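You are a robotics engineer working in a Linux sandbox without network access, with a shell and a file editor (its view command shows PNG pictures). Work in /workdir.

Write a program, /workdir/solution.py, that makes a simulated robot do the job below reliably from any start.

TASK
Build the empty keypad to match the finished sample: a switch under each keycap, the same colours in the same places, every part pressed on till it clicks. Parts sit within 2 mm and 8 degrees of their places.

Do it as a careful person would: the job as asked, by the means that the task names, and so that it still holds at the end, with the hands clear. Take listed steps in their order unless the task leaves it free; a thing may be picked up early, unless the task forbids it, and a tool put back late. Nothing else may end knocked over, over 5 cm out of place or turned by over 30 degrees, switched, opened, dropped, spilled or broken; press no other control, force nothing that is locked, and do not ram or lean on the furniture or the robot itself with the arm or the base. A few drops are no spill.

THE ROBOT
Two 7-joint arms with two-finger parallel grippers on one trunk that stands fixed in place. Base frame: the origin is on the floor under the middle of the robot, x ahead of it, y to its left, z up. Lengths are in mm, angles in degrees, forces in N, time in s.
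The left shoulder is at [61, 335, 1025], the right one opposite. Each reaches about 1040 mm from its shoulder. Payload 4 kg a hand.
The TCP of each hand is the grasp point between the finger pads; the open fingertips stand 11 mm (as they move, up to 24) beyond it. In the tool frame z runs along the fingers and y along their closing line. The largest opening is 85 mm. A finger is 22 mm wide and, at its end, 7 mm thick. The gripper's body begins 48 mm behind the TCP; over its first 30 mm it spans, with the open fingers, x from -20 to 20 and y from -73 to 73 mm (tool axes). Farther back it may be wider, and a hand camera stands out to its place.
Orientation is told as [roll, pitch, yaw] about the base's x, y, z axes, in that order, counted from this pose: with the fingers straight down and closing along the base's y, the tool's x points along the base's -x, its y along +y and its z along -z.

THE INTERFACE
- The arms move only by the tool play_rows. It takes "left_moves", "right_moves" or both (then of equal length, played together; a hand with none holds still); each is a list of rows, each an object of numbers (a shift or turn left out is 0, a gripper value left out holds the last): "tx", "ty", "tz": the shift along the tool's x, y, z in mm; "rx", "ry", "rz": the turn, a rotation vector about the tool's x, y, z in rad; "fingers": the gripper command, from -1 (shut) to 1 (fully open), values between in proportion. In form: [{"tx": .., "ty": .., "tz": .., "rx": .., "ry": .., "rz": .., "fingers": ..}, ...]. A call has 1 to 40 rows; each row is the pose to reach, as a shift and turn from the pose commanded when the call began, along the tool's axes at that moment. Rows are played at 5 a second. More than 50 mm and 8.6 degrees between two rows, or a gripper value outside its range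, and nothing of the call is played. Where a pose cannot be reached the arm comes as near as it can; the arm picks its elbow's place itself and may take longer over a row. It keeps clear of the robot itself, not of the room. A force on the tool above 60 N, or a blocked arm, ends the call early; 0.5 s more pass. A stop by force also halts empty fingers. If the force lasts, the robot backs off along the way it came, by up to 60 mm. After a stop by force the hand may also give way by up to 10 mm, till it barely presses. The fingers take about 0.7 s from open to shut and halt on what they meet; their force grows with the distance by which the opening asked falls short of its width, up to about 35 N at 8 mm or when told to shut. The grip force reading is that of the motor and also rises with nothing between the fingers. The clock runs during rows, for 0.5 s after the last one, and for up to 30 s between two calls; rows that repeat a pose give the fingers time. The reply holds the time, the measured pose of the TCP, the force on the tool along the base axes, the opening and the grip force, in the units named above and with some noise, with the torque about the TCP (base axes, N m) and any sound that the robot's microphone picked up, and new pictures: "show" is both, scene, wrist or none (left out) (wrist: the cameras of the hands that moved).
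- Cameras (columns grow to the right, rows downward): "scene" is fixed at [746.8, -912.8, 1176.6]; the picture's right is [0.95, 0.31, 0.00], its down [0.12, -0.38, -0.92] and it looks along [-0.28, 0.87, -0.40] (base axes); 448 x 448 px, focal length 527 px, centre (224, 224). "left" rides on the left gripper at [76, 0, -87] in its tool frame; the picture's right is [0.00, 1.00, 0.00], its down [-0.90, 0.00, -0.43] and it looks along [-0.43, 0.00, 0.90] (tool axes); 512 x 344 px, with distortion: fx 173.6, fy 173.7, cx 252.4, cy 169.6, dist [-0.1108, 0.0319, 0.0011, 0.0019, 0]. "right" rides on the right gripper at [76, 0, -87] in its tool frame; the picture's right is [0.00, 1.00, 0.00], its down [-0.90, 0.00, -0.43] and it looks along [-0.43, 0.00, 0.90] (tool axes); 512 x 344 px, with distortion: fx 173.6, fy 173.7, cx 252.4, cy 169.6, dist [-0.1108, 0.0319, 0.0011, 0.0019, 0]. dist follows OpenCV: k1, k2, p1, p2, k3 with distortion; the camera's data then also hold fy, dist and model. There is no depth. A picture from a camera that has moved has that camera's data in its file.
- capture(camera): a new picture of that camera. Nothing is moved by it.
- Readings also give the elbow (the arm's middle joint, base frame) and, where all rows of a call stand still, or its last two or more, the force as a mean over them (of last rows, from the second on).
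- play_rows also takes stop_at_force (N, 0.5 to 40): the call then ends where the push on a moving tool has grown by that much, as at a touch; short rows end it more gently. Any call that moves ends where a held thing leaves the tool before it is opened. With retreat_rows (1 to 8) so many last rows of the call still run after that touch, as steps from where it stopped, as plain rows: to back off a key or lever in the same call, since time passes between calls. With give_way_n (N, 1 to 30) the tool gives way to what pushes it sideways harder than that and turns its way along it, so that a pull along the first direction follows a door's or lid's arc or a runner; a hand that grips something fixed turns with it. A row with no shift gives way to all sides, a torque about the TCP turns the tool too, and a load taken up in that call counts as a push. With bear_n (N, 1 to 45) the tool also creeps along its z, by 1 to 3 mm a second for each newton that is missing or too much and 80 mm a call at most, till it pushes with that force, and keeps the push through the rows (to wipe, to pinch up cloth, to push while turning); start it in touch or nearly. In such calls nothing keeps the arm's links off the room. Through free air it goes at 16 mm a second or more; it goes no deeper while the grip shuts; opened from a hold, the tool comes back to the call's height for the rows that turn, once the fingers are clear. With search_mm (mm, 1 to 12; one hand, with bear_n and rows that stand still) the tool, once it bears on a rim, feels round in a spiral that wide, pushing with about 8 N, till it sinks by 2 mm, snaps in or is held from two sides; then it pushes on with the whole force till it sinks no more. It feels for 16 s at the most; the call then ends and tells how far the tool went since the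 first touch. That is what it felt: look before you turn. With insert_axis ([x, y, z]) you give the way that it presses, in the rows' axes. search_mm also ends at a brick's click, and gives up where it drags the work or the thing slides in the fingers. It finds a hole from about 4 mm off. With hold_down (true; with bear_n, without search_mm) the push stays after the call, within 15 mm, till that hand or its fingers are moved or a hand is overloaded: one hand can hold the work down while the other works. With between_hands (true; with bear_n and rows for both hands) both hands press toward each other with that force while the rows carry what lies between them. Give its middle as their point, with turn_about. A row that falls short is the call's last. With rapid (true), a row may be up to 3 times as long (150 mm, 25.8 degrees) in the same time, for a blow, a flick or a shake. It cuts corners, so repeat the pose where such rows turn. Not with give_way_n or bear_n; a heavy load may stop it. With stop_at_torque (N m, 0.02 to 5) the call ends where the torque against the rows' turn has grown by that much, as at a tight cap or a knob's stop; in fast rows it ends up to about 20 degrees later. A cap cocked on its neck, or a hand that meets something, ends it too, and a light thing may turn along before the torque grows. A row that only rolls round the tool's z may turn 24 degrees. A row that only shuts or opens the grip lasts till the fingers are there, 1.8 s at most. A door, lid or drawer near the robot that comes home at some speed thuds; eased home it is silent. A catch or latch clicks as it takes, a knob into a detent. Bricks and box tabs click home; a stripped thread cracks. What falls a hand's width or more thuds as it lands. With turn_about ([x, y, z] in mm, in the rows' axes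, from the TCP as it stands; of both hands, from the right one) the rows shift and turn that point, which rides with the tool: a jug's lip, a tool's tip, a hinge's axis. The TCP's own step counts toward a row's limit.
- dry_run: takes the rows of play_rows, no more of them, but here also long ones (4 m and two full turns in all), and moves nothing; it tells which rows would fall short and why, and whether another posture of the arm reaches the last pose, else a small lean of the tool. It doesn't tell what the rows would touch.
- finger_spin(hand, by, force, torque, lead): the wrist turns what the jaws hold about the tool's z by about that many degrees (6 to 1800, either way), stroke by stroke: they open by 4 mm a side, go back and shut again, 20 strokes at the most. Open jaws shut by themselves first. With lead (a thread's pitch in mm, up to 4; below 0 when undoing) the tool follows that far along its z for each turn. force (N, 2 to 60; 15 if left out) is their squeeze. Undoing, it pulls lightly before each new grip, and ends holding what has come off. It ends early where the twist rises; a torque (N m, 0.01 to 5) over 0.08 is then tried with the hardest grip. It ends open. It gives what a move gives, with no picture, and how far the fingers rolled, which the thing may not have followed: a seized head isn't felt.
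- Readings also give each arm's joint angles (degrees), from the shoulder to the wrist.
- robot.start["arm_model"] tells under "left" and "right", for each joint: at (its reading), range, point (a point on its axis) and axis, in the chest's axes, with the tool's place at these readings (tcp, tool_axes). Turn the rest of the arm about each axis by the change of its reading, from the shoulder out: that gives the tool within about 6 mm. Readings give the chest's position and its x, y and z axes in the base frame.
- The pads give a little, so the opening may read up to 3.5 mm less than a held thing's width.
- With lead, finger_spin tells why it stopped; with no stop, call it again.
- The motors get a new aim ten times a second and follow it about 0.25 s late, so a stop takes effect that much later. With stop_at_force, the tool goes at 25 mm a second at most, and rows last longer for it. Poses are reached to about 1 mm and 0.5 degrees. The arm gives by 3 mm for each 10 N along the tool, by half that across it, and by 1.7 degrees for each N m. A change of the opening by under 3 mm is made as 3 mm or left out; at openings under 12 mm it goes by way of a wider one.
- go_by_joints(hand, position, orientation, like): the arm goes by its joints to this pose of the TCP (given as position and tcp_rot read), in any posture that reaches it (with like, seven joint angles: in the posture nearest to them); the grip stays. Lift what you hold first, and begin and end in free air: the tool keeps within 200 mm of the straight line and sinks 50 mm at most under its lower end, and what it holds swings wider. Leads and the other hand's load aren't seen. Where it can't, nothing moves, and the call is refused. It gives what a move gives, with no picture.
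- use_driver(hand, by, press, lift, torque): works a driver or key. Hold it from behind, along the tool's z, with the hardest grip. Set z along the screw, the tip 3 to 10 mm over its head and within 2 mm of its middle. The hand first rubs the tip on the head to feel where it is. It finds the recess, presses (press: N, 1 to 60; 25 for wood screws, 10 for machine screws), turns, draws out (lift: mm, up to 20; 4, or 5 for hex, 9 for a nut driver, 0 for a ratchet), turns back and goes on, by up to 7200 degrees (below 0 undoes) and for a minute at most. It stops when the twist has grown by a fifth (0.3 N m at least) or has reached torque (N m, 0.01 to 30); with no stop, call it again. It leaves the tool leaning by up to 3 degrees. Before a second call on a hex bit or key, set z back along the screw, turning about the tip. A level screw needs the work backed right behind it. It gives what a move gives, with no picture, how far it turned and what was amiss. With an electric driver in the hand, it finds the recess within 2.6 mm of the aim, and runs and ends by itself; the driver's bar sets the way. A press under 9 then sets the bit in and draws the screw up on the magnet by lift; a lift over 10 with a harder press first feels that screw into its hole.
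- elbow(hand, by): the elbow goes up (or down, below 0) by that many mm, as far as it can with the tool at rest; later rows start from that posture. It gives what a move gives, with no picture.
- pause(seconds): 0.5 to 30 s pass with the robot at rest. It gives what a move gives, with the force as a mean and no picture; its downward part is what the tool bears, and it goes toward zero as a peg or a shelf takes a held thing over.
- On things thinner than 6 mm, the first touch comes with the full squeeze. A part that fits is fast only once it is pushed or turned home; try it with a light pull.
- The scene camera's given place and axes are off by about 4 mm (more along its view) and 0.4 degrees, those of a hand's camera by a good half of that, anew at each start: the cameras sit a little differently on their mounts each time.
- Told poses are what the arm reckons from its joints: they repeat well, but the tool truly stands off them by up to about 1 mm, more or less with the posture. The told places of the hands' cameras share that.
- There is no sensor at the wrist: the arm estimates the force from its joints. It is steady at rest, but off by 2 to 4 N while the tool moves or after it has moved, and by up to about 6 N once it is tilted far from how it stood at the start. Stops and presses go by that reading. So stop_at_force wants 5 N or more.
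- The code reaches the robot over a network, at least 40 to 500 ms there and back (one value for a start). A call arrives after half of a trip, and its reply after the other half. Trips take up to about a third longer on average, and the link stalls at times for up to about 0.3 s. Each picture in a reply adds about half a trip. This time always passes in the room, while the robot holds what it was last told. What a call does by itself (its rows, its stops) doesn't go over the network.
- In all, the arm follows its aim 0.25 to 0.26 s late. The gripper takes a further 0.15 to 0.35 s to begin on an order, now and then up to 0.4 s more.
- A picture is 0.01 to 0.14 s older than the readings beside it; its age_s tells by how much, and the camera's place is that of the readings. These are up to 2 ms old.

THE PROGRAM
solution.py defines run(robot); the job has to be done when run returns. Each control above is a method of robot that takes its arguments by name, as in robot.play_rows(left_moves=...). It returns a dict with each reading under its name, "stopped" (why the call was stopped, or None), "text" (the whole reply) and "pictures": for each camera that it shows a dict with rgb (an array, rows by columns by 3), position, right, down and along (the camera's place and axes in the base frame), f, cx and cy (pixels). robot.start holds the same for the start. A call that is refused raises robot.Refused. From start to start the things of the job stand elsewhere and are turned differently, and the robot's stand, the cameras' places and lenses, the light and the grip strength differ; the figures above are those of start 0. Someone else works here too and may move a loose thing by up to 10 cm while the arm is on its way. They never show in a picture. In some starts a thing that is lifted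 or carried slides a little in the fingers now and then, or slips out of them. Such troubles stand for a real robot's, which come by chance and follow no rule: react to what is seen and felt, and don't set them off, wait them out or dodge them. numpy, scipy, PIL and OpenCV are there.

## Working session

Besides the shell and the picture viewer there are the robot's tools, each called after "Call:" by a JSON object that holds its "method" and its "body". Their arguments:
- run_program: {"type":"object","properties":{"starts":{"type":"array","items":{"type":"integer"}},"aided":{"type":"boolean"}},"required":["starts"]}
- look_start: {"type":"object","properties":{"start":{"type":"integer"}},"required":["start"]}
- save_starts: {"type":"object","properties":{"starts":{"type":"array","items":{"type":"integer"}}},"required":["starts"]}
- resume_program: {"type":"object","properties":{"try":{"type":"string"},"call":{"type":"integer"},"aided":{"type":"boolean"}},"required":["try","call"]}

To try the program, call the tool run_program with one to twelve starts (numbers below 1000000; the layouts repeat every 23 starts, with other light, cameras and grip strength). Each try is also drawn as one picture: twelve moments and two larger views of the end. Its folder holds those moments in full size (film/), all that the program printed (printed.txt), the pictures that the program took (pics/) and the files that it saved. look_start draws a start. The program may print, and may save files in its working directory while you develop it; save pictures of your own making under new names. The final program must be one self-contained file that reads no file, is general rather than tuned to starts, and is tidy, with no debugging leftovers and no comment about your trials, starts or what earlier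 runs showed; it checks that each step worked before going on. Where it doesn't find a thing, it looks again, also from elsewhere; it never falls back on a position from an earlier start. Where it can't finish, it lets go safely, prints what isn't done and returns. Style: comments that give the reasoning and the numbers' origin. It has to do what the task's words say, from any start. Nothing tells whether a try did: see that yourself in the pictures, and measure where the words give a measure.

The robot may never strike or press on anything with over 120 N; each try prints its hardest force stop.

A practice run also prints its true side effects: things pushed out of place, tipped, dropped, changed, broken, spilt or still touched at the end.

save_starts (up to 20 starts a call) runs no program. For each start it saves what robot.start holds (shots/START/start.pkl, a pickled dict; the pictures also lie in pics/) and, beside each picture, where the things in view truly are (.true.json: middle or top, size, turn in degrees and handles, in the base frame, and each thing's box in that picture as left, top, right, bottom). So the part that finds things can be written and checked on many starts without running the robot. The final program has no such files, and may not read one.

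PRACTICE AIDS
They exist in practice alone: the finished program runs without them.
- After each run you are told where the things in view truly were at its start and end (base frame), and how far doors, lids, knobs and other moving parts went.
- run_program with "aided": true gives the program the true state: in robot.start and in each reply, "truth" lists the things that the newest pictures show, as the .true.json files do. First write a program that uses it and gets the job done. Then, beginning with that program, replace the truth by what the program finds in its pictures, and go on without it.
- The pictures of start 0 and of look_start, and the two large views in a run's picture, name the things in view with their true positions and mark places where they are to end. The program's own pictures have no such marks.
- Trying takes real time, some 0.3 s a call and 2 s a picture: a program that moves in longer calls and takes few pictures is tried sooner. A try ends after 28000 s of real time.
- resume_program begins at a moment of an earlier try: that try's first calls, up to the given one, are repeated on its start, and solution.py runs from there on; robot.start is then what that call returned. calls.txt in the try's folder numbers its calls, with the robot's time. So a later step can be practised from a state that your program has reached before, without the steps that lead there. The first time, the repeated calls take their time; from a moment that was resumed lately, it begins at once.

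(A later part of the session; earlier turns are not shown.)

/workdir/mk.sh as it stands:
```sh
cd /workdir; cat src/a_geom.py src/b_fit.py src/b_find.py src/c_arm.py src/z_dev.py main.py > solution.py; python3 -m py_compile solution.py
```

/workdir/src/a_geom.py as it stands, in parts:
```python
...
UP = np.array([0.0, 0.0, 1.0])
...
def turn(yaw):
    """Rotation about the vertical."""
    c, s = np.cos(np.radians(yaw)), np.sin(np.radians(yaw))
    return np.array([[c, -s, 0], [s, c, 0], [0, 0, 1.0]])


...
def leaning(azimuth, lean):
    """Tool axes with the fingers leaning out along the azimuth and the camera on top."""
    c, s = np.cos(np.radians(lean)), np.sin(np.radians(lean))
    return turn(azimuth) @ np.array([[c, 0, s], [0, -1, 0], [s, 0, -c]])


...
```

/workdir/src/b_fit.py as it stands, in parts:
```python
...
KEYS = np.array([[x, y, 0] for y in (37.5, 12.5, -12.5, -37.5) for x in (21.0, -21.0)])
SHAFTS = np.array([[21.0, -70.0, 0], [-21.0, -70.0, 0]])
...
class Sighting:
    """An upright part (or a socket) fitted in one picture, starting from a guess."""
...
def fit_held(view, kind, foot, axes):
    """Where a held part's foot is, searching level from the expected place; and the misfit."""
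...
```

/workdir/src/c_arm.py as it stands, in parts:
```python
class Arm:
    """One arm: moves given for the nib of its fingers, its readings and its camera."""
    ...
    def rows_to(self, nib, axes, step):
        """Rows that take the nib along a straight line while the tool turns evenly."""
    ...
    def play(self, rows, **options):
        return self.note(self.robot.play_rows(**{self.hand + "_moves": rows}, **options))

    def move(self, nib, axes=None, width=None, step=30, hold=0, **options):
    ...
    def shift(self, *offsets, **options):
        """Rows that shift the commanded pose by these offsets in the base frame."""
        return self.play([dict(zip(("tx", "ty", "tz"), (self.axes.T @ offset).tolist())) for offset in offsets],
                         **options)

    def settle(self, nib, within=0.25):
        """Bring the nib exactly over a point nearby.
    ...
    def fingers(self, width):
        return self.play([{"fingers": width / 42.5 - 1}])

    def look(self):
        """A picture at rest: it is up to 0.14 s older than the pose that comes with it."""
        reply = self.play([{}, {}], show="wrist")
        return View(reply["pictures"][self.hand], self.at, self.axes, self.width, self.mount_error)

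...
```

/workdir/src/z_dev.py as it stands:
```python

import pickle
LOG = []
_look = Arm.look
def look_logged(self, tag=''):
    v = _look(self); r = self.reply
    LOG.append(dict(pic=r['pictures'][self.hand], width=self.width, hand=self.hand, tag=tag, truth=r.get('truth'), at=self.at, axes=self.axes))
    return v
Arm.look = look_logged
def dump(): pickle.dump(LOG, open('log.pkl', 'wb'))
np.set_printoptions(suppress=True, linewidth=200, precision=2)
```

View /workdir/v/a.png

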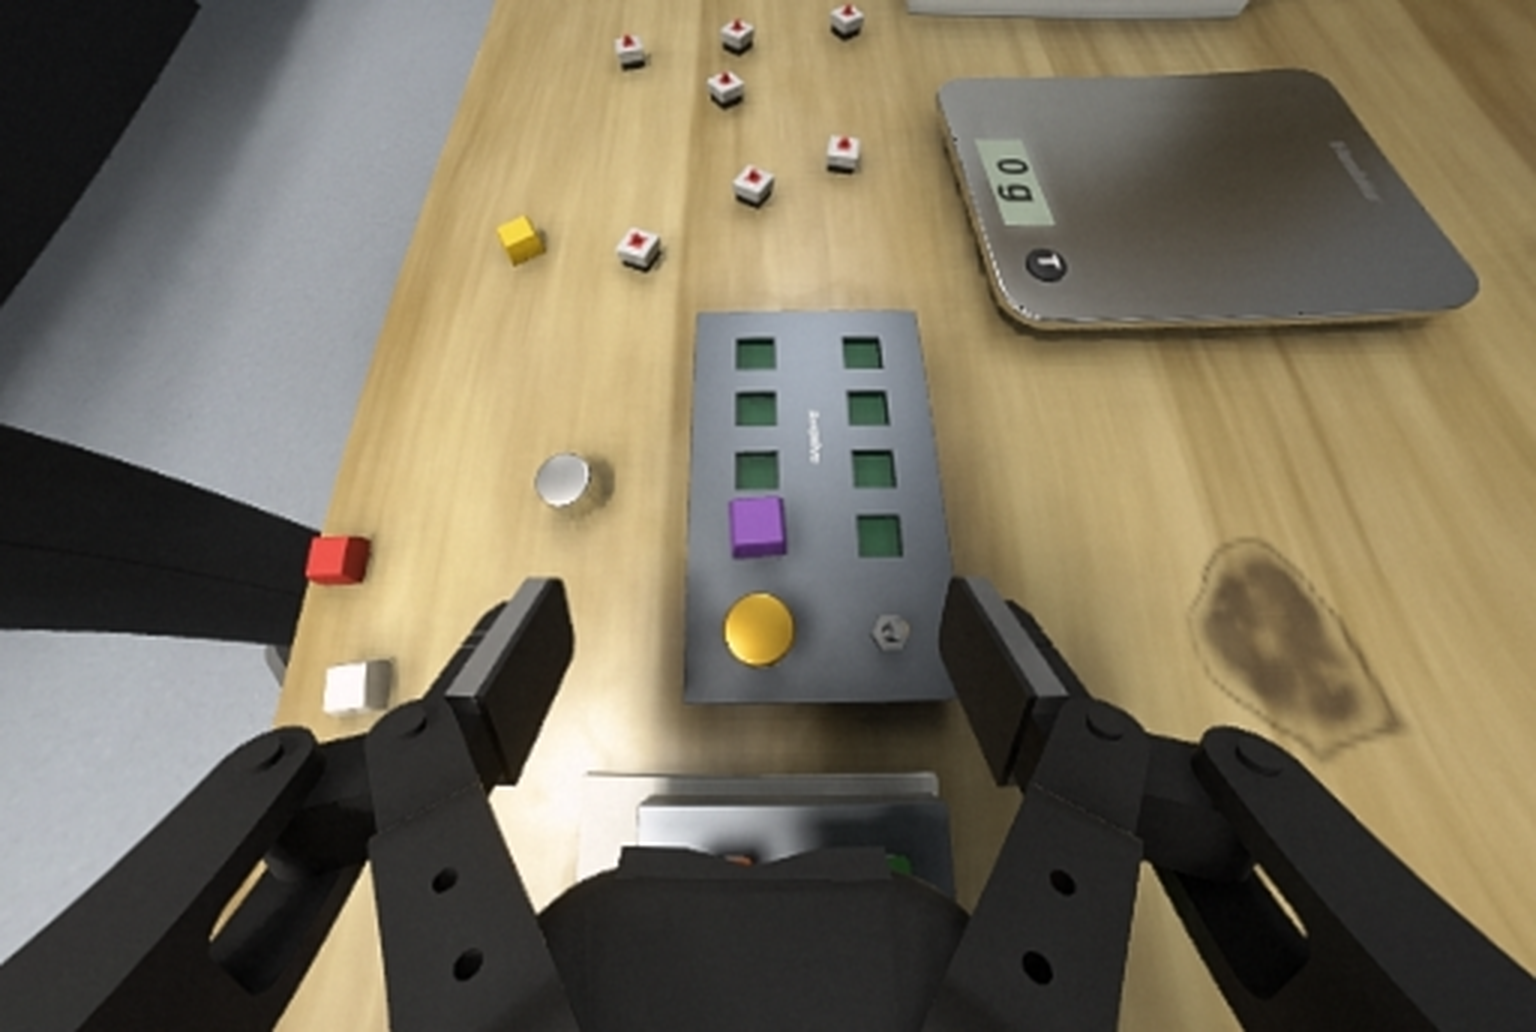

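```bash
cd /workdir; tail -1 runs/010_start0/calls.txt; cat > main.py <<'EOF'
out = open('exp.txt', 'w')
def P(*x): print(*x, file=out, flush=True)
def tr(a, name):
    T = a.reply['truth']; T = T['things'] if isinstance(T, dict) else T
    T = [t for t in T if name in t['name']]
    if T:
        t = min(T, key=lambda t: np.linalg.norm(np.array(t['centre'][:2])-a.nib[:2])); P('   truth', t['centre'], t['yaw'], t['tilt'], t['foot_top_z'])
def seat(a, R, S, top, off, lim):
    T = S+(top+3)*UP-off
    a.move([*T[:2], 810], R); a.move(T, R); a.settle(T); P('miss', a.nib-T)
    a.shift(*[-k*2.0*UP for k in range(1, 15)], stop_at_force=5)
    P(' touch foot', a.nib+off-S, 'F', a.force, a.heard, a.width)
    for i in range(18):
        a.shift(-2.0*UP, -2.0*UP); P('  press', a.nib+off-S, a.force, a.heard)
        if 'snap' in a.heard or a.force[2] > lim: break
    snapped = 'snap' in a.heard
    while a.force[2] > 3:
        a.shift(3*UP, 3*UP); P('  back', a.nib+off-S, a.force, a.heard)
    a.fingers(a.width+7); a.move(a.nib+25*UP, R, width=40)
    return snapped
def top_press(a, R, S, top):
    a.fingers(0)
    a.move([*S[:2], 805], R); a.move(S+(top+3)*UP, R)
    a.shift(*[-k*2.0*UP for k in range(1, 6)], stop_at_force=5); P('top touch', a.nib-S, a.force, a.heard)
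    for i in range(22):
        a.shift(-2.0*UP, -2.0*UP); P('  press', a.nib-S, a.force, a.heard, a.width)
        if a.force[2] > 50 or a.stopped or a.heard: break
    a.shift(*[k*4*UP for k in range(1, 16)])
def run(robot):
    a = Arm(robot, 'right'); a.mount_error = np.array([0.67,2.37,3.27,-0.31,-0.13,0.41])
    R = leaning(90, 45)
    pad = np.array([700.0, -43.7, 768])
    # knob
    S = pad+SHAFTS[1]
    a.move(S+35*UP, R, width=32); a.move(S+7*UP, R, step=5); a.fingers(0); P('knob grip', a.nib-S, a.width, a.force)
    for i in range(12):
        a.shift(2*UP, 2*UP); P('  pull', a.nib-S, a.force, a.heard, a.width)
    a.move([*a.nib[:2], 810]); a.move([630, -60, 805], R); v = a.look('held')
    f, m = fit_held(v, 'knob', a.nib-5.5*UP, turn(90)); off = f-a.nib; P('held', off, m)
    S = pad+SHAFTS[0]
    if not seat(a, R, S, 15, off, 18): top_press(a, R, S, 20)
    # purple off
    S = pad+KEYS[7]
    a.move([*a.nib[:2], 810]); a.move(S+35*UP, R, width=30); a.move(S+9.5*UP, R, step=5); a.fingers(0); P('cap grip', a.nib-S, a.width, a.force)
    for i in range(8):
        a.shift(2*UP, 2*UP); P('  pull', a.nib-S, a.force, a.heard, a.width)
    a.move([*a.nib[:2], 810]); a.move([620, -200, 810]); a.move([620, -200, 753], step=8); a.fingers(30); a.move([620, -200, 810])
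    kind, at, az, gh = 'cap', (562,-359), 66, 2.0
    Q = leaning(az, 45); foot = np.array([*at, 750.])
    a.move([*at, 815], Q, width=45); a.move(foot+30*UP, Q); v = a.look('hover')
    g = Sighting(v, kind, foot, (az,)); P(kind, g.foot, g.yaw, g.misfit)
    Q = leaning(g.yaw, 45)
    a.move(g.foot+(gh+12)*UP, Q, width=30); a.move(g.foot+gh*UP, Q, step=5); a.fingers(0); h = a.nib[2]-750; P('grip', a.nib-g.foot, a.width)
    a.move([*a.nib[:2], 815]); a.move([630, -60, 815], R); v = a.look('held')
    f, m = fit_held(v, kind, a.nib-h*UP, turn(90)); off = f-a.nib; P('held', off, m)
    S = pad+KEYS[7]+[-0.5, 0, 0]
    if not seat(a, R, S, 10.5, off, 24): top_press(a, R, S, 19)
    a.move([690, -100, 815], R, width=85); v = a.look('after'); tr(a, 'black')
    dump()
EOF
sh mk.sh
```

```text
470 711.9 s play_rows
```

Call:
{"method": "resume_program", "body": {"try": "010_start0", "call": 470, "aided": true}}

```text
start 0: the program ran to its end; ended at 838 s after 86 calls; force stops 0; side effects: none; picture: runs/011_start0/film.png
truly, at the start (base frame, mm): key switch middle [663.0, 186.0, 758.0], turned 126.0 degrees; key switch middle [625.0, 62.0, 758.0], turned -24.0 degrees; key switch middle [604.0, 228.0, 758.0], turned -166.0 degrees; key switch middle [567.0, -84.0, 758.0], turned 75.0 degrees; key switch middle [738.0, 256.0, 758.0], turned 34.0 degrees; key switch middle [726.0, 128.0, 758.0], turned -101.0 degrees; key switch middle [679.0, 103.0, 758.0], turned 58.0 degrees; key switch middle [669.0, 241.0, 758.0], turned -128.0 degrees; green keycap middle [534.0, -291.0, 756.0], turned 92.0 degrees; white keycap middle [536.0, -133.0, 756.0], turned -171.0 degrees; red keycap middle [516.0, -86.0, 756.0], turned -87.0 degrees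; blue keycap middle [592.0, -124.0, 756.0], turned -180.0 degrees; orange keycap middle [712.0, -430.0, 756.0], turned -83.0 degrees; purple keycap middle [581.0, -234.0, 756.0], turned 27.0 degrees; yellow keycap middle [565.0, 74.0, 756.0], turned -60.0 degrees; black keycap middle [562.0, -359.0, 756.0], turned -24.0 degrees
truly, at the end (base frame, mm): key switch middle [663.0, 186.0, 758.0], turned 126.0 degrees; key switch middle [625.0, 62.0, 758.0], turned -24.0 degrees; key switch middle [604.0, 228.0, 758.0], turned -166.0 degrees; key switch middle [679.0, -81.0, 771.0], turned 90.0 degrees; key switch middle [738.0, 256.0, 758.0], turned 34.0 degrees; key switch middle [726.0, 128.0, 758.0], turned -101.0 degrees; key switch middle [679.0, 103.0, 758.0], turned 58.0 degrees; key switch middle [669.0, 241.0, 758.0], turned -128.0 degrees; green keycap middle [534.0, -291.0, 756.0], turned 92.0 degrees; white keycap middle [536.0, -133.0, 756.0], turned -171.0 degrees; red keycap middle [516.0, -86.0, 756.0], turned -87.0 degrees; blue keycap middle [592.0, -124.0, 756.0], turned -180.0 degrees; orange keycap middle [712.0, -430.0, 756.0], turned -83.0 degrees; purple keycap middle [619.0, -200.0, 759.0], turned 89.0 degrees; yellow keycap middle [565.0, 74.0, 756.0], turned -60.0 degrees; black keycap middle [679.0, -81.0, 780.0], turned 0.0 degrees
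```

```bash
cd /workdir; cat runs/011_start0/exp.txt
```

```text
knob grip [ 0.21 -0.26  6.8 ] 20.8 [ 0.1 -1.1 -1.4]
  pull [ 0.35 -0.26  8.6 ] [-0.3 -0.8 -0.5]  20.8
  pull [ 0.55 -0.26 10.7 ] [ 0.  -1.  -1.5]  20.8
  pull [ 0.45 -0.46 12.5 ] [ 0.3  0.8 -0.9]  20.8
  pull [ 0.35 -0.36 14.8 ] [-0.7 -0.1 -1.7]  20.8
  pull [ 0.15 -0.16 16.6 ] [-1.1 -0.4 -1.4]  20.8
  pull [ 0.25 -0.06 18.8 ] [-0.2 -0.2 -2.1]  20.8
  pull [ 0.25 -0.36 20.7 ] [ 0.  -0.9 -1.6]  20.8
  pull [ 0.05 -0.16 22.5 ] [-0.3 -1.1 -0.4]  20.8
  pull [ 0.15 -0.26 24.6 ] [-0.8 -0.1 -0.2]  20.8
  pull [ 0.15 -0.36 26.5 ] [-1.5  1.3 -1.6]  20.8
  pull [-0.25 -0.06 28.6 ] [-1.9 -0.1 -4.2]  20.8
  pull [-0.15 -0.16 30.6 ] [-0.9  1.3 -3.5]  20.8
held [-0.23  0.02 -5.5 ] 0.4061927730870976
miss [ 0.27 -0.08 -0.01]
 touch foot [ 0.31 -0.28  2.59] F [ 0.3 -0.3  0.7]  20.8
  press [ 0.54 -0.04  2.6 ] [ 0.2 -0.3  2.7] 
  press [0.46 0.01 2.52] [ 0.7 -0.1  5. ] 
  press [ 0.62 -0.05  2.43] [-2.4 -1.4  8.2] 
  press [ 0.59 -0.11  2.45] [-1.7 -1.3 10.6] 
  press [ 0.69 -0.11  2.35] [-2.5 -1.4 13.2] 
  press [ 0.19 -0.37  1.07] [-3.9 -2.3 14.4] heard: snap
  back [ 0.16 -0.41  0.95] [-3.7 -2.9 10.6] 
  back [ 0.18 -0.35  0.93] [-2.2 -2.2  6.6] 
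  back [ 0.16 -0.39  0.92] [-0.5 -1.7  2.7] 
cap grip [0.09 0.54 9.3 ] 17.6 [-0.6  0.3 -1.7]
  pull [-0.11  0.74 11.4 ] [-0.7  1.5 -2.9]  17.6
  pull [-0.11  0.74 13.4 ] [ 0.9  0.9 -2.2]  17.6
  pull [-0.11  0.64 15.4 ] [-0.1 -0.4 -2. ]  17.6
  pull [-0.21  0.44 17.6 ] [ 0.1  0.8 -1.8]  17.6
  pull [-0.31  0.54 18.6 ] [-0.5  0.9 -1.3]  17.6
  pull [-0.41  0.44 20.9 ] [-0.1 -0.8 -0.4]  17.6
  pull [-0.31  0.44 23.  ] [-0.3  0.6 -1.2]  17.6
  pull [-0.31  0.44 24.9 ] [-1.  -0.8 -1. ]  17.6
cap [ 562.31 -358.8   750.  ] 66.29709948492285 0.2433418825386862
grip [0.04 0.31 2.09] 17.6
held [ 0.15 -0.69 -2.09] 0.10314015472111995
miss [ 0.02  0.19 -0.47]
 touch foot [0.6  0.39 7.63] F [-1.5  0.7  0.4]  17.6
  press [0.37 0.14 7.55] [-0.6  1.4  2.5] 
  press [0.67 0.28 7.46] [-2.   1.1  5.6] 
  press [1.03 0.42 7.48] [-1.8  1.   8.1] 
  press [1.12 0.32 7.38] [-2.7  0.2 10.8] 
  press [1.16 0.36 7.39] [-3.9 -0.1 13.8] 
  press [1.14 0.41 7.31] [-4.9 -0.6 16.8] 
  press [1.27 0.45 7.33] [-5.8 -1.4 19.6] 
  press [1.27 0.49 7.24] [-6.7 -1.9 22.4] 
  press [0.87 0.39 5.84] [-8.3 -3.3 21.9] heard: snap
  back [0.78 0.35 5.43] [-5.  -2.6 18.5] 
  back [0.76 0.41 5.31] [-3.4 -1.8 14.2] 
  back [0.75 0.41 5.31] [-2.   0.4  9.6] 
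  back [0.68 0.42 5.28] [-0.7  0.9  5.3] 
  back [0.7  0.38 5.26] [1.7 2.3 2. ] 
   truth [679.0, -81.0, 780.0] 0.0 0 [775.0, 786.0]
```

```bash
cd /workdir; tail -1 runs/011_start0/calls.txt; cat > main.py <<'EOF'
out = open('exp.txt', 'w')
def P(*x): print(*x, file=out, flush=True)
def extra(a): return [l for l in a.reply['text'].splitlines() if not l.startswith(('left', 'right', 'chest'))]
def run(robot):
    a = Arm(robot, 'right'); a.mount_error = np.array([0.67,2.37,3.27,-0.31,-0.13,0.41])
    for j in robot.start['arm_model']['right']['range']: P(j)
    R = leaning(90, 45)
    pad = np.array([700.0, -43.7, 768])
    r = robot.dry_run(right_moves=a.rows_to(np.array([800, 200, 800.]), R, 200)); P(r)
    r = robot.dry_run(right_moves=a.rows_to(np.array([700, 0, 800.]), R, 200)); P(r)
    for kind, name, at, az, gh, site, top in [('switch', 'switch', (625,62), 66, 6.5, KEYS[5], 0), ('cap', 'yellow', (565,74), 30, 2.0, KEYS[5], 10.5), ('knob', 'zz', (610,-35), 60, 7, SHAFTS[1], 15)]:
        Q = leaning(az, 45); foot = np.array([*at, 750.])
        a.move([*a.nib[:2], 815]); a.move([*at, 815], Q, width=45); a.move(foot+30*UP, Q); v = a.look('hover')
        g = min((Sighting(v, kind, foot+[dx, dy, 0], (az,)) for dx, dy in ([(0,0)] if kind != 'knob' else [(x, y) for x in (-16,-8,0,8,16) for y in (-16,-8,0,8,16)])), key=lambda g: g.misfit); P(kind, g.foot, g.yaw, g.misfit)
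        Q = leaning(g.yaw if kind != 'knob' else az, 45)
        a.move(g.foot+(gh+12)*UP, Q, width=30); a.move(g.foot+gh*UP, Q, step=5); a.fingers(0); h = a.nib[2]-750; P('grip', a.nib-g.foot, a.width)
        a.move([*a.nib[:2], 805]); a.move([630, -80, 805], R); v = a.look('held')
        f, m = fit_held(v, kind, a.nib-h*UP, turn(90)); off = f-a.nib; P('held', off, m)
        S = pad+site
        for d in [(0,0),(1,0),(-1,0),(0,1),(0,-1),(2,0),(-2,0),(0,2),(0,-2),(2,2),(-2.5,-2.5)]:
            T = S+(top+2)*UP-off+[*d, 0]
            if a.nib[0] < 640: a.move([*T[:2], 805], R)
            a.move(T, R); a.settle(T); e0 = a.nib-T; t0 = a.reply['time_s']
            a.play([{}]*3, bear_n=9, search_mm=4, insert_axis=(a.axes.T @ -UP).tolist())
            P(' d', d, 'miss', e0[:2], 'foot', a.nib+off-S, 'F', a.force, a.width, round(a.reply['time_s']-t0), extra(a)[1:])
            if 'snap' in a.heard: break
            a.shift(UP*0.1, UP*0.1); P('    then', a.nib+off-S, a.force)
            a.shift(*[k*3*UP for k in range(1, 9)])
        if 'snap' not in a.heard:
            T = S+(top+2)*UP-off; a.move(T, R); a.settle(T); t0 = a.reply['time_s']
            a.play([{}]*3, bear_n=30, search_mm=4, insert_axis=(a.axes.T @ -UP).tolist())
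            P(' final foot', a.nib+off-S, 'F', a.force, a.width, round(a.reply['time_s']-t0), extra(a)[1:])
        for i in range(12):
            if a.force[2] < 3: break
            a.shift(3*UP, 3*UP); P('  back', a.nib+off-S, a.force, a.heard)
        a.fingers(a.width+7); a.move(a.nib+25*UP, R, width=40)
    # push on the pad's near wall
    a.move([*a.nib[:2], 815]); Q = leaning(0, 45); a.move([645, -60, 815], Q, width=0); a.move([635, -60, 757], Q)
    a.shift(*[[k*2, 0, 0] for k in range(1, 15)], stop_at_force=6); P('wall', a.nib, a.force, a.stopped)
    for i in range(5):
        a.shift([1.5,0,0], [1.5,0,0]); P('wall', a.nib, a.force, a.stopped)
    a.shift(*[[-k*4, 0, 0] for k in range(1, 8)])
    a.move([640, -60, 815], Q, width=85); v = a.look('after')
    dump()
EOF
sh mk.sh
```

```text
556 838.1 s play_rows
```

Call:
{"method": "resume_program", "body": {"try": "011_start0", "call": 556, "aided": true}}

```text
start 0: the program ran to its end; ended at 1799 s after 327 calls; force stops 0; side effects: none; picture: runs/012_start0/film.png
truly, at the start (base frame, mm): key switch middle [663.0, 186.0, 758.0], turned 126.0 degrees; key switch middle [625.0, 62.0, 758.0], turned -24.0 degrees; key switch middle [604.0, 228.0, 758.0], turned -166.0 degrees; key switch middle [567.0, -84.0, 758.0], turned 75.0 degrees; key switch middle [738.0, 256.0, 758.0], turned 34.0 degrees; key switch middle [726.0, 128.0, 758.0], turned -101.0 degrees; key switch middle [679.0, 103.0, 758.0], turned 58.0 degrees; key switch middle [669.0, 241.0, 758.0], turned -128.0 degrees; green keycap middle [534.0, -291.0, 756.0], turned 92.0 degrees; white keycap middle [536.0, -133.0, 756.0], turned -171.0 degrees; red keycap middle [516.0, -86.0, 756.0], turned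 -87.0 degrees; blue keycap middle [592.0, -124.0, 756.0], turned -180.0 degrees; orange keycap middle [712.0, -430.0, 756.0], turned -83.0 degrees; purple keycap middle [581.0, -234.0, 756.0], turned 27.0 degrees; yellow keycap middle [565.0, 74.0, 756.0], turned -60.0 degrees; black keycap middle [562.0, -359.0, 756.0], turned -24.0 degrees
truly, at the end (base frame, mm): key switch middle [663.0, 186.0, 758.0], turned 126.0 degrees; key switch middle [676.0, -56.0, 775.0], turned -9.0 degrees; key switch middle [604.0, 228.0, 758.0], turned -166.0 degrees; key switch middle [644.0, -85.0, 771.0], turned 82.0 degrees; key switch middle [738.0, 256.0, 758.0], turned 34.0 degrees; key switch middle [726.0, 128.0, 758.0], turned -101.0 degrees; key switch middle [679.0, 103.0, 758.0], turned 58.0 degrees; key switch middle [669.0, 241.0, 758.0], turned -128.0 degrees; green keycap middle [534.0, -291.0, 756.0], turned 92.0 degrees; white keycap middle [536.0, -133.0, 756.0], turned -171.0 degrees; red keycap middle [516.0, -86.0, 756.0], turned -87.0 degrees; blue keycap middle [592.0, -124.0, 756.0], turned -180.0 degrees; orange keycap middle [712.0, -430.0, 756.0], turned -83.0 degrees; purple keycap middle [621.0, -200.0, 760.0], turned 89.0 degrees; yellow keycap middle [614.0, 54.0, 756.0], turned -67.0 degrees; black keycap middle [644.0, -85.0, 782.0], turned 4.0 degrees
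```

```bash
cd /workdir; cat runs/012_start0/exp.txt | cut -c1-420
```

```text
[-175.0, 175.0]
[-126.0, 126.0]
[-175.0, 175.0]
[2.0, 145.0]
[-175.0, 175.0]
[-117.0, 117.0]
[-175.0, 175.0]
{'stopped': None, 'text': 'right hand would fall short: row 2 (row 2: joint 4 at its end (1 is at the shoulder); short by 98.0 mm and 0.0 degrees; no clear posture reaches the last pose from here; it does with the tool turned by [0.0, -21.0, -21.0] degrees about the base axes)', 'right hand would fall short': 'row 2 (row 2: joint 4 at its end (1 is at the shoulder); short by 98.0 mm and 0.0 degrees; no clear posture 
{'stopped': None, 'text': 'every row is in reach', 'every row is in reach': '', 'truth': [{'name': 'key switch', 'centre': [663.0, 186.0, 758.0], 'size': [15.0, 15.0, 16.0], 'yaw': 126.0, 'tilt': 0, 'foot_top_z': [750.0, 765.0]}, {'name': 'key switch', 'centre': [625.0, 62.0, 758.0], 'size': [15.0, 15.0, 16.0], 'yaw': -24.0, 'tilt': 0, 'foot_top_z': [750.0, 765.0]}, {'name': 'key switch', 'centre': [604.0, 228.0, 758
switch [625.3   62.46 750.  ] 66.5042347510196 0.21894949302680566
grip [0.64 0.03 6.25] 15.4
held [ 0.52  0.02 -6.25] 0.21463482369212292
 d (0, 0) miss [-0.27  0.36] foot [-8.76 -0.   -3.86] F [ 5.7 -8.2  7.6] 15.4 14 ['the right tool went since the first touch: [-10.0, -0.6, 0.0]']
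    then [-8.76 -0.   -3.86] [ 5.8 -8.2  7.6]
 d (1, 0) miss [ 0.01 -0.14] foot [-7.94  3.74 -1.12] F [-1.7 -1.4  6.3] 15.4 15 ['the right tool went since the first touch: [-9.4, 4.0, -1.0]']
    then [-7.94  3.74 -1.12] [-1.8 -1.5  6.2]
 d (-1, 0) miss [ 0.07 -0.04] foot [-0.63 -0.81 -2.4 ] F [-4.  -0.4  8.7] 15.4 18 ['the right tool went since the first touch: [0.1, -0.9, -1.0]']
    then [-0.64 -0.77 -2.39] [-3.5 -0.2  8. ]
 d (0, 1) miss [ 0.2  -0.33] foot [ 0.58  0.04 -2.82] F [-0.9  3.6  6.1] 15.4 18 ['the right tool went since the first touch: [-0.1, -0.5, -0.6]']
    then [ 0.63 -0.4  -2.83] [-1.4  2.9  5.7]
 d (0, -1) miss [0.12 0.06] foot [ 0.24 -1.29 -3.25] F [-0.6  3.1  5.8] 15.4 18 ['the right tool went since the first touch: [-0.3, -0.6, -0.5]']
    then [ 0.23 -1.29 -3.25] [-0.8  3.1  5.8]
 d (2, 0) miss [-0.09  0.1 ] foot [ 2.17  0.21 -3.65] F [-2.2  2.   8.3] 15.4 18 ['the right tool went since the first touch: [-0.5, -0.3, -0.3]']
    then [ 2.17  0.21 -3.75] [-2.2  1.9  7.6]
 d (-2, 0) miss [ 0.42 -0.34] foot [-1.54  0.24 -3.72] F [-0.7  1.3  5.9] 15.4 18 ['the right tool went since the first touch: [-0.3, 0.5, -0.2]']
    then [-1.55  0.23 -3.78] [0.3 2.2 6.3]
 d (0, 2) miss [0.12 0.23] foot [-0.2   1.47 -4.07] F [-2.8  2.7  7. ] 15.7 18 ['the right tool went since the first touch: [-0.3, -1.1, -0.3]']
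    then [-0.23  1.13 -3.98] [-2.   3.9  6.1]
 d (0, -2) miss [ 0.12 -0.69] foot [ 0.15 -2.37 -6.28] F [-0.5  3.7  7.1] 15.4 18 ['the right tool went since the first touch: [-0.9, -0.2, -2.2]']
    then [ 0.15 -2.47 -6.28] [-0.5  3.6  7.5]
 d (2, 2) miss [-0.08  0.06] foot [ 1.59  3.47 -6.47] F [-0.8  3.7  7. ] 15.4 18 ['the right tool went since the first touch: [-0.8, 1.2, -0.2]']
    then [ 1.62  3.28 -6.5 ] [-0.9  3.7  6.5]
 d (-2.5, -2.5) miss [-0.21 -0.11] foot [-3.35 -0.89 -6.35] F [-2.5  1.7  6.7] 15.4 18 ['the right tool went since the first touch: [-1.0, 1.4, 0.0]']
    then [-3.24 -0.89 -6.35] [-1.2  2.   6.9]
 final foot [-0.94  2.06 -6.44] F [-4.3  2.6  8. ] 15.4 18 ['the right tool went since the first touch: [-1.1, 1.3, -0.1]']
  back [-0.5   0.37 -6.57] [-0.6  3.7  3.8] 
  back [ 0.18 -1.56 -6.32] [-1.1  1.8  0. ] 
cap [570.46  65.54 750.  ] 12.398921900726705 0.543575461089456
grip [0.05 0.35 2.11] 0.0
held [ 0.6   3.09 -2.1 ] 0.41030761123553167
 d (0, 0) miss [-0.01 -0.01] foot [-0.46  1.76 -2.45] F [-1.2 -1.4 -1.3] 0.0 5 ['the right tool went since the first touch: [-1.0, 1.2, -11.5]', 'stopped in row 3 (right hand): it sank and bears again, or is held from two sides; the commanded pose is now the measured one']
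    then [-0.56  2.16 -2.35] [-1.3 -0.9 -1.8]
 d (1, 0) miss [-0.93  0.07] foot [ 2.06  1.06 -2.55] F [-4.8 -2.2  8.3] 0.0 18 ['the right tool went since the first touch: [1.5, 1.1, 0.0]']
    then [ 2.06  1.06 -2.55] [-5.  -2.5  8.4]
 d (-1, 0) miss [-0.33  0.17] foot [ 4.22 -0.2  -2.53] F [-3.7  4.3  4.8] 0.0 18 ['the right tool went since the first touch: [4.9, -0.3, -0.1]']
    then [ 4.2  -0.2  -2.53] [-4.   4.5  4.7]
 d (0, 1) miss [ 0.05 -0.11] foot [ 1.89  2.01 -2.57] F [-5.4 -1.5  6.2] 0.0 18 ['the right tool went since the first touch: [1.1, 0.9, -0.1]']
    then [ 1.89  1.97 -2.58] [-4.5 -1.   4.9]
 d (0, -1) miss [0.09 0.61] foot [ 1.82  0.56 -2.45] F [-3.3 -1.   6.6] 0.0 18 ['the right tool went since the first touch: [1.5, 1.2, 0.0]']
    then [ 1.82  0.56 -2.45] [-3.3 -1.   6.7]
 d (2, 0) miss [0.08 0.03] foot [ 4.17  4.04 -2.72] F [-5.4  0.9  7.7] 0.0 18 ['the right tool went since the first touch: [2.0, 3.9, -0.1]']
    then [ 4.17  4.04 -2.72] [-5.6  0.8  7.6]
 d (-2, 0) miss [-0.28 -0.06] foot [ 2.49 -0.14 -2.45] F [-4.2  3.5  4.9] 0.0 18 ['the right tool went since the first touch: [4.5, -0.5, -0.1]']
    then [ 2.49 -0.14 -2.45] [-4.4  3.4  4.9]
 d (0, 2) miss [0.02 0.34] foot [ 2.42  3.66 -2.55] F [-3.3  1.6  8.2] 0.0 18 ['the right tool went since the first touch: [1.6, 1.3, -0.1]']
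    then [ 2.42  3.66 -2.55] [-3.1  1.8  6.7]
 d (0, -2) miss [0.17 0.03] foot [ 2.27  3.24 -2.42] F [-6.7 -1.2  7.6] 0.0 18 ['the right tool went since the first touch: [2.1, 5.1, -0.1]']
    then [ 2.27  3.24 -2.42] [-5.6 -0.3  6.3]
 d (2, 2) miss [ 0.07 -0.23] foot [ 8.92  0.51 -7.56] F [-2.2  1.3  0.2] 0.0 9 ['the right tool went since the first touch: [6.4, -1.6, -5.0]', 'stopped in row 3 (right hand): it sank and bears again, or is held from two sides; the commanded pose is now the measured one']
    then [ 8.82  0.51 -7.56] [-2.3  1.  -0.7]
 d (-2.5, -2.5) miss [ 0.02 -0.09] foot [ 1.97 -1.76 -2.72] F [-5.2  3.7  7.4] 0.0 18 ['the right tool went since the first touch: [3.9, 0.6, -0.1]']
    then [ 2.08 -1.76 -2.72] [-5.   4.   7.4]
 final foot [ 0.95 -0.1  -2.43] F [-4.6 -2.7  6.5] 0.0 18 ['the right tool went since the first touch: [0.2, -0.3, -0.2]']
  back [ 1.03 -0.14 -2.35] [-3.5 -1.7  2.4] 
knob [598.66 -19.3  750.  ] 81.5083770823478 0.5287657280548321
grip [0.21 0.52 6.75] 0.0
held [ 0.02 -2.66 -6.75] 0.474132714172531
 d (0, 0) miss [-0.09 -0.02] foot [ 1.35 12.19  6.24] F [-1.2  0.2 -2.3] 0.0 17 ['the right tool went since the first touch: [1.0, 11.8, -5.7]', 'stopped in row 3 (right hand): it sank and bears again, or is held from two sides; the commanded pose is now the measured one']
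    then [ 1.45 11.99  6.44] [-1.3  0.  -2.6]
 d (1, 0) miss [-0.16  0.23] foot [ 0.26 14.16  4.51] F [-2.   0.6 -1.8] 0.0 8 ['the right tool went since the first touch: [-1.1, 13.3, -7.5]', 'stopped in row 3 (right hand): it sank and bears again, or is held from two sides; the commanded pose is now the measured one']
    then [ 0.56 13.82  4.89] [-2.   0.  -1.9]
 d (-1, 0) miss [0.01 0.08] foot [-1.46 11.65  6.82] F [-2.3 -0.3  0.4] 0.0 8 ['the right tool went since the first touch: [-0.7, 10.6, -5.2]', 'stopped in row 3 (right hand): it sank and bears again, or is held from two sides; the commanded pose is now the measured one']
    then [-1.47 11.65  6.82] [-2.4 -0.1 -0.7]
 d (0, 1) miss [0.21 1.34] foot [-0.55 14.78  3.46] F [-2.1 -1.6  1.3] 0.0 8 ['the right tool went since the first touch: [-0.7, 12.5, -8.4]', 'stopped in row 3 (right hand): it sank and bears again, or is held from two sides; the commanded pose is now the measured one']
    then [-0.41 14.78  3.46] [-2.4 -1.5  0.5]
 d (0, -1) miss [0.46 0.43] foot [-8.39  6.45  2.02] F [-4.6  0.5  0.8] 0.0 17 ['the right tool went since the first touch: [-8.7, 6.9, -9.9]', 'stopped in row 3 (right hand): it sank and bears again, or is held from two sides; the commanded pose is now the measured one']
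    then [-8.39  6.35  2.02] [-4.6  1.1  0.2]
 d (2, 0) miss [ 0.03 -0.15] foot [2.75 7.75 2.83] F [-2.1 -0.1 -0.5] 0.0 4 ['the right tool went since the first touch: [0.5, 5.0, -5.3]', 'stopped in row 3 (right hand): it sank and bears again, or is held from two sides; the commanded pose is now the measured one']
    then [2.77 7.71 2.81] [-1.8 -0.4 -0.8]
 d (-2, 0) miss [-0.46 -0.27] foot [-2.84  7.7   2.35] F [-1.3  0.8  0.1] 0.0 5 ['the right tool went since the first touch: [-1.1, 5.9, -6.3]', 'stopped in row 3 (right hand): it sank and bears again, or is held from two sides; the commanded pose is now the measured one']
    then [-2.84  7.6   2.35] [-1.5  1.1  0. ]
 d (0, 2) miss [ 0.11 -0.02] foot [4.56 9.74 1.25] F [-0.6 -3.2  5.4] 0.0 18 ['the right tool went since the first touch: [3.7, 5.2, -4.5]']
    then [4.49 9.74 1.25] [-0.7 -3.1  5.1]
 d (0, -2) miss [0.03 0.08] foot [ 0.51 14.22 -4.71] F [-1.3  1.5 -1.9] 0.0 7 ['the right tool went since the first touch: [0.5, 13.9, -13.8]', 'stopped in row 3 (right hand): it sank and bears again, or is held from two sides; the commanded pose is now the measured one']
    then [ 0.85 13.82 -4.21] [-1.7  0.9 -2.1]
 d (2, 2) miss [0.25 0.14] foot [ 3.92 14.15 -5.08] F [-3.5  0.2 -1.2] 0.0 6 ['the right tool went since the first touch: [1.2, 9.3, -9.2]', 'stopped in row 3 (right hand): it sank and bears again, or is held from two sides; the commanded pose is now the measured one']
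    then [ 3.92 14.15 -5.08] [-3.3  0.2 -1.5]
 d (-2.5, -2.5) miss [-0.16 -0.16] foot [-1.18  7.32  1.68] F [-1.7  0.3 -0.6] 0.0 5 ['the right tool went since the first touch: [0.7, 8.0, -8.2]', 'stopped in row 3 (right hand): it sank and bears again, or is held from two sides; the commanded pose is now the measured one']
    then [-0.98  6.92  2.08] [-1.8  0.3 -0.8]
 final foot [ 1.78 16.82 -7.11] F [-2.5  0.4  0.6] 0.0 7 ['the right tool went since the first touch: [1.3, 14.0, -13.9]', 'stopped in row 3 (right hand): it sank and bears again, or is held from two sides; the commanded pose is now the measured one']
wall [636.81 -60.11 767.57] [-1.7  0.3  4. ] stopped in row 3 (right hand): the force on the tool changed by as much as was asked; the commanded pose now lies on the row's line, as far along as the tool got
wall [638.91 -60.58 767.67] [-1.5  0.5  1.5] None
wall [640.41 -59.93 767.27] [-0.8 -1.1  1.6] None
wall [641.81 -60.78 767.47] [-1.4  0.4  0.6] None
wall [643.51 -60.08 767.27] [-2.2  0.3  1.6] None
wall [645.71 -60.53 767.27] [-3.1  1.7  1.1] None
```

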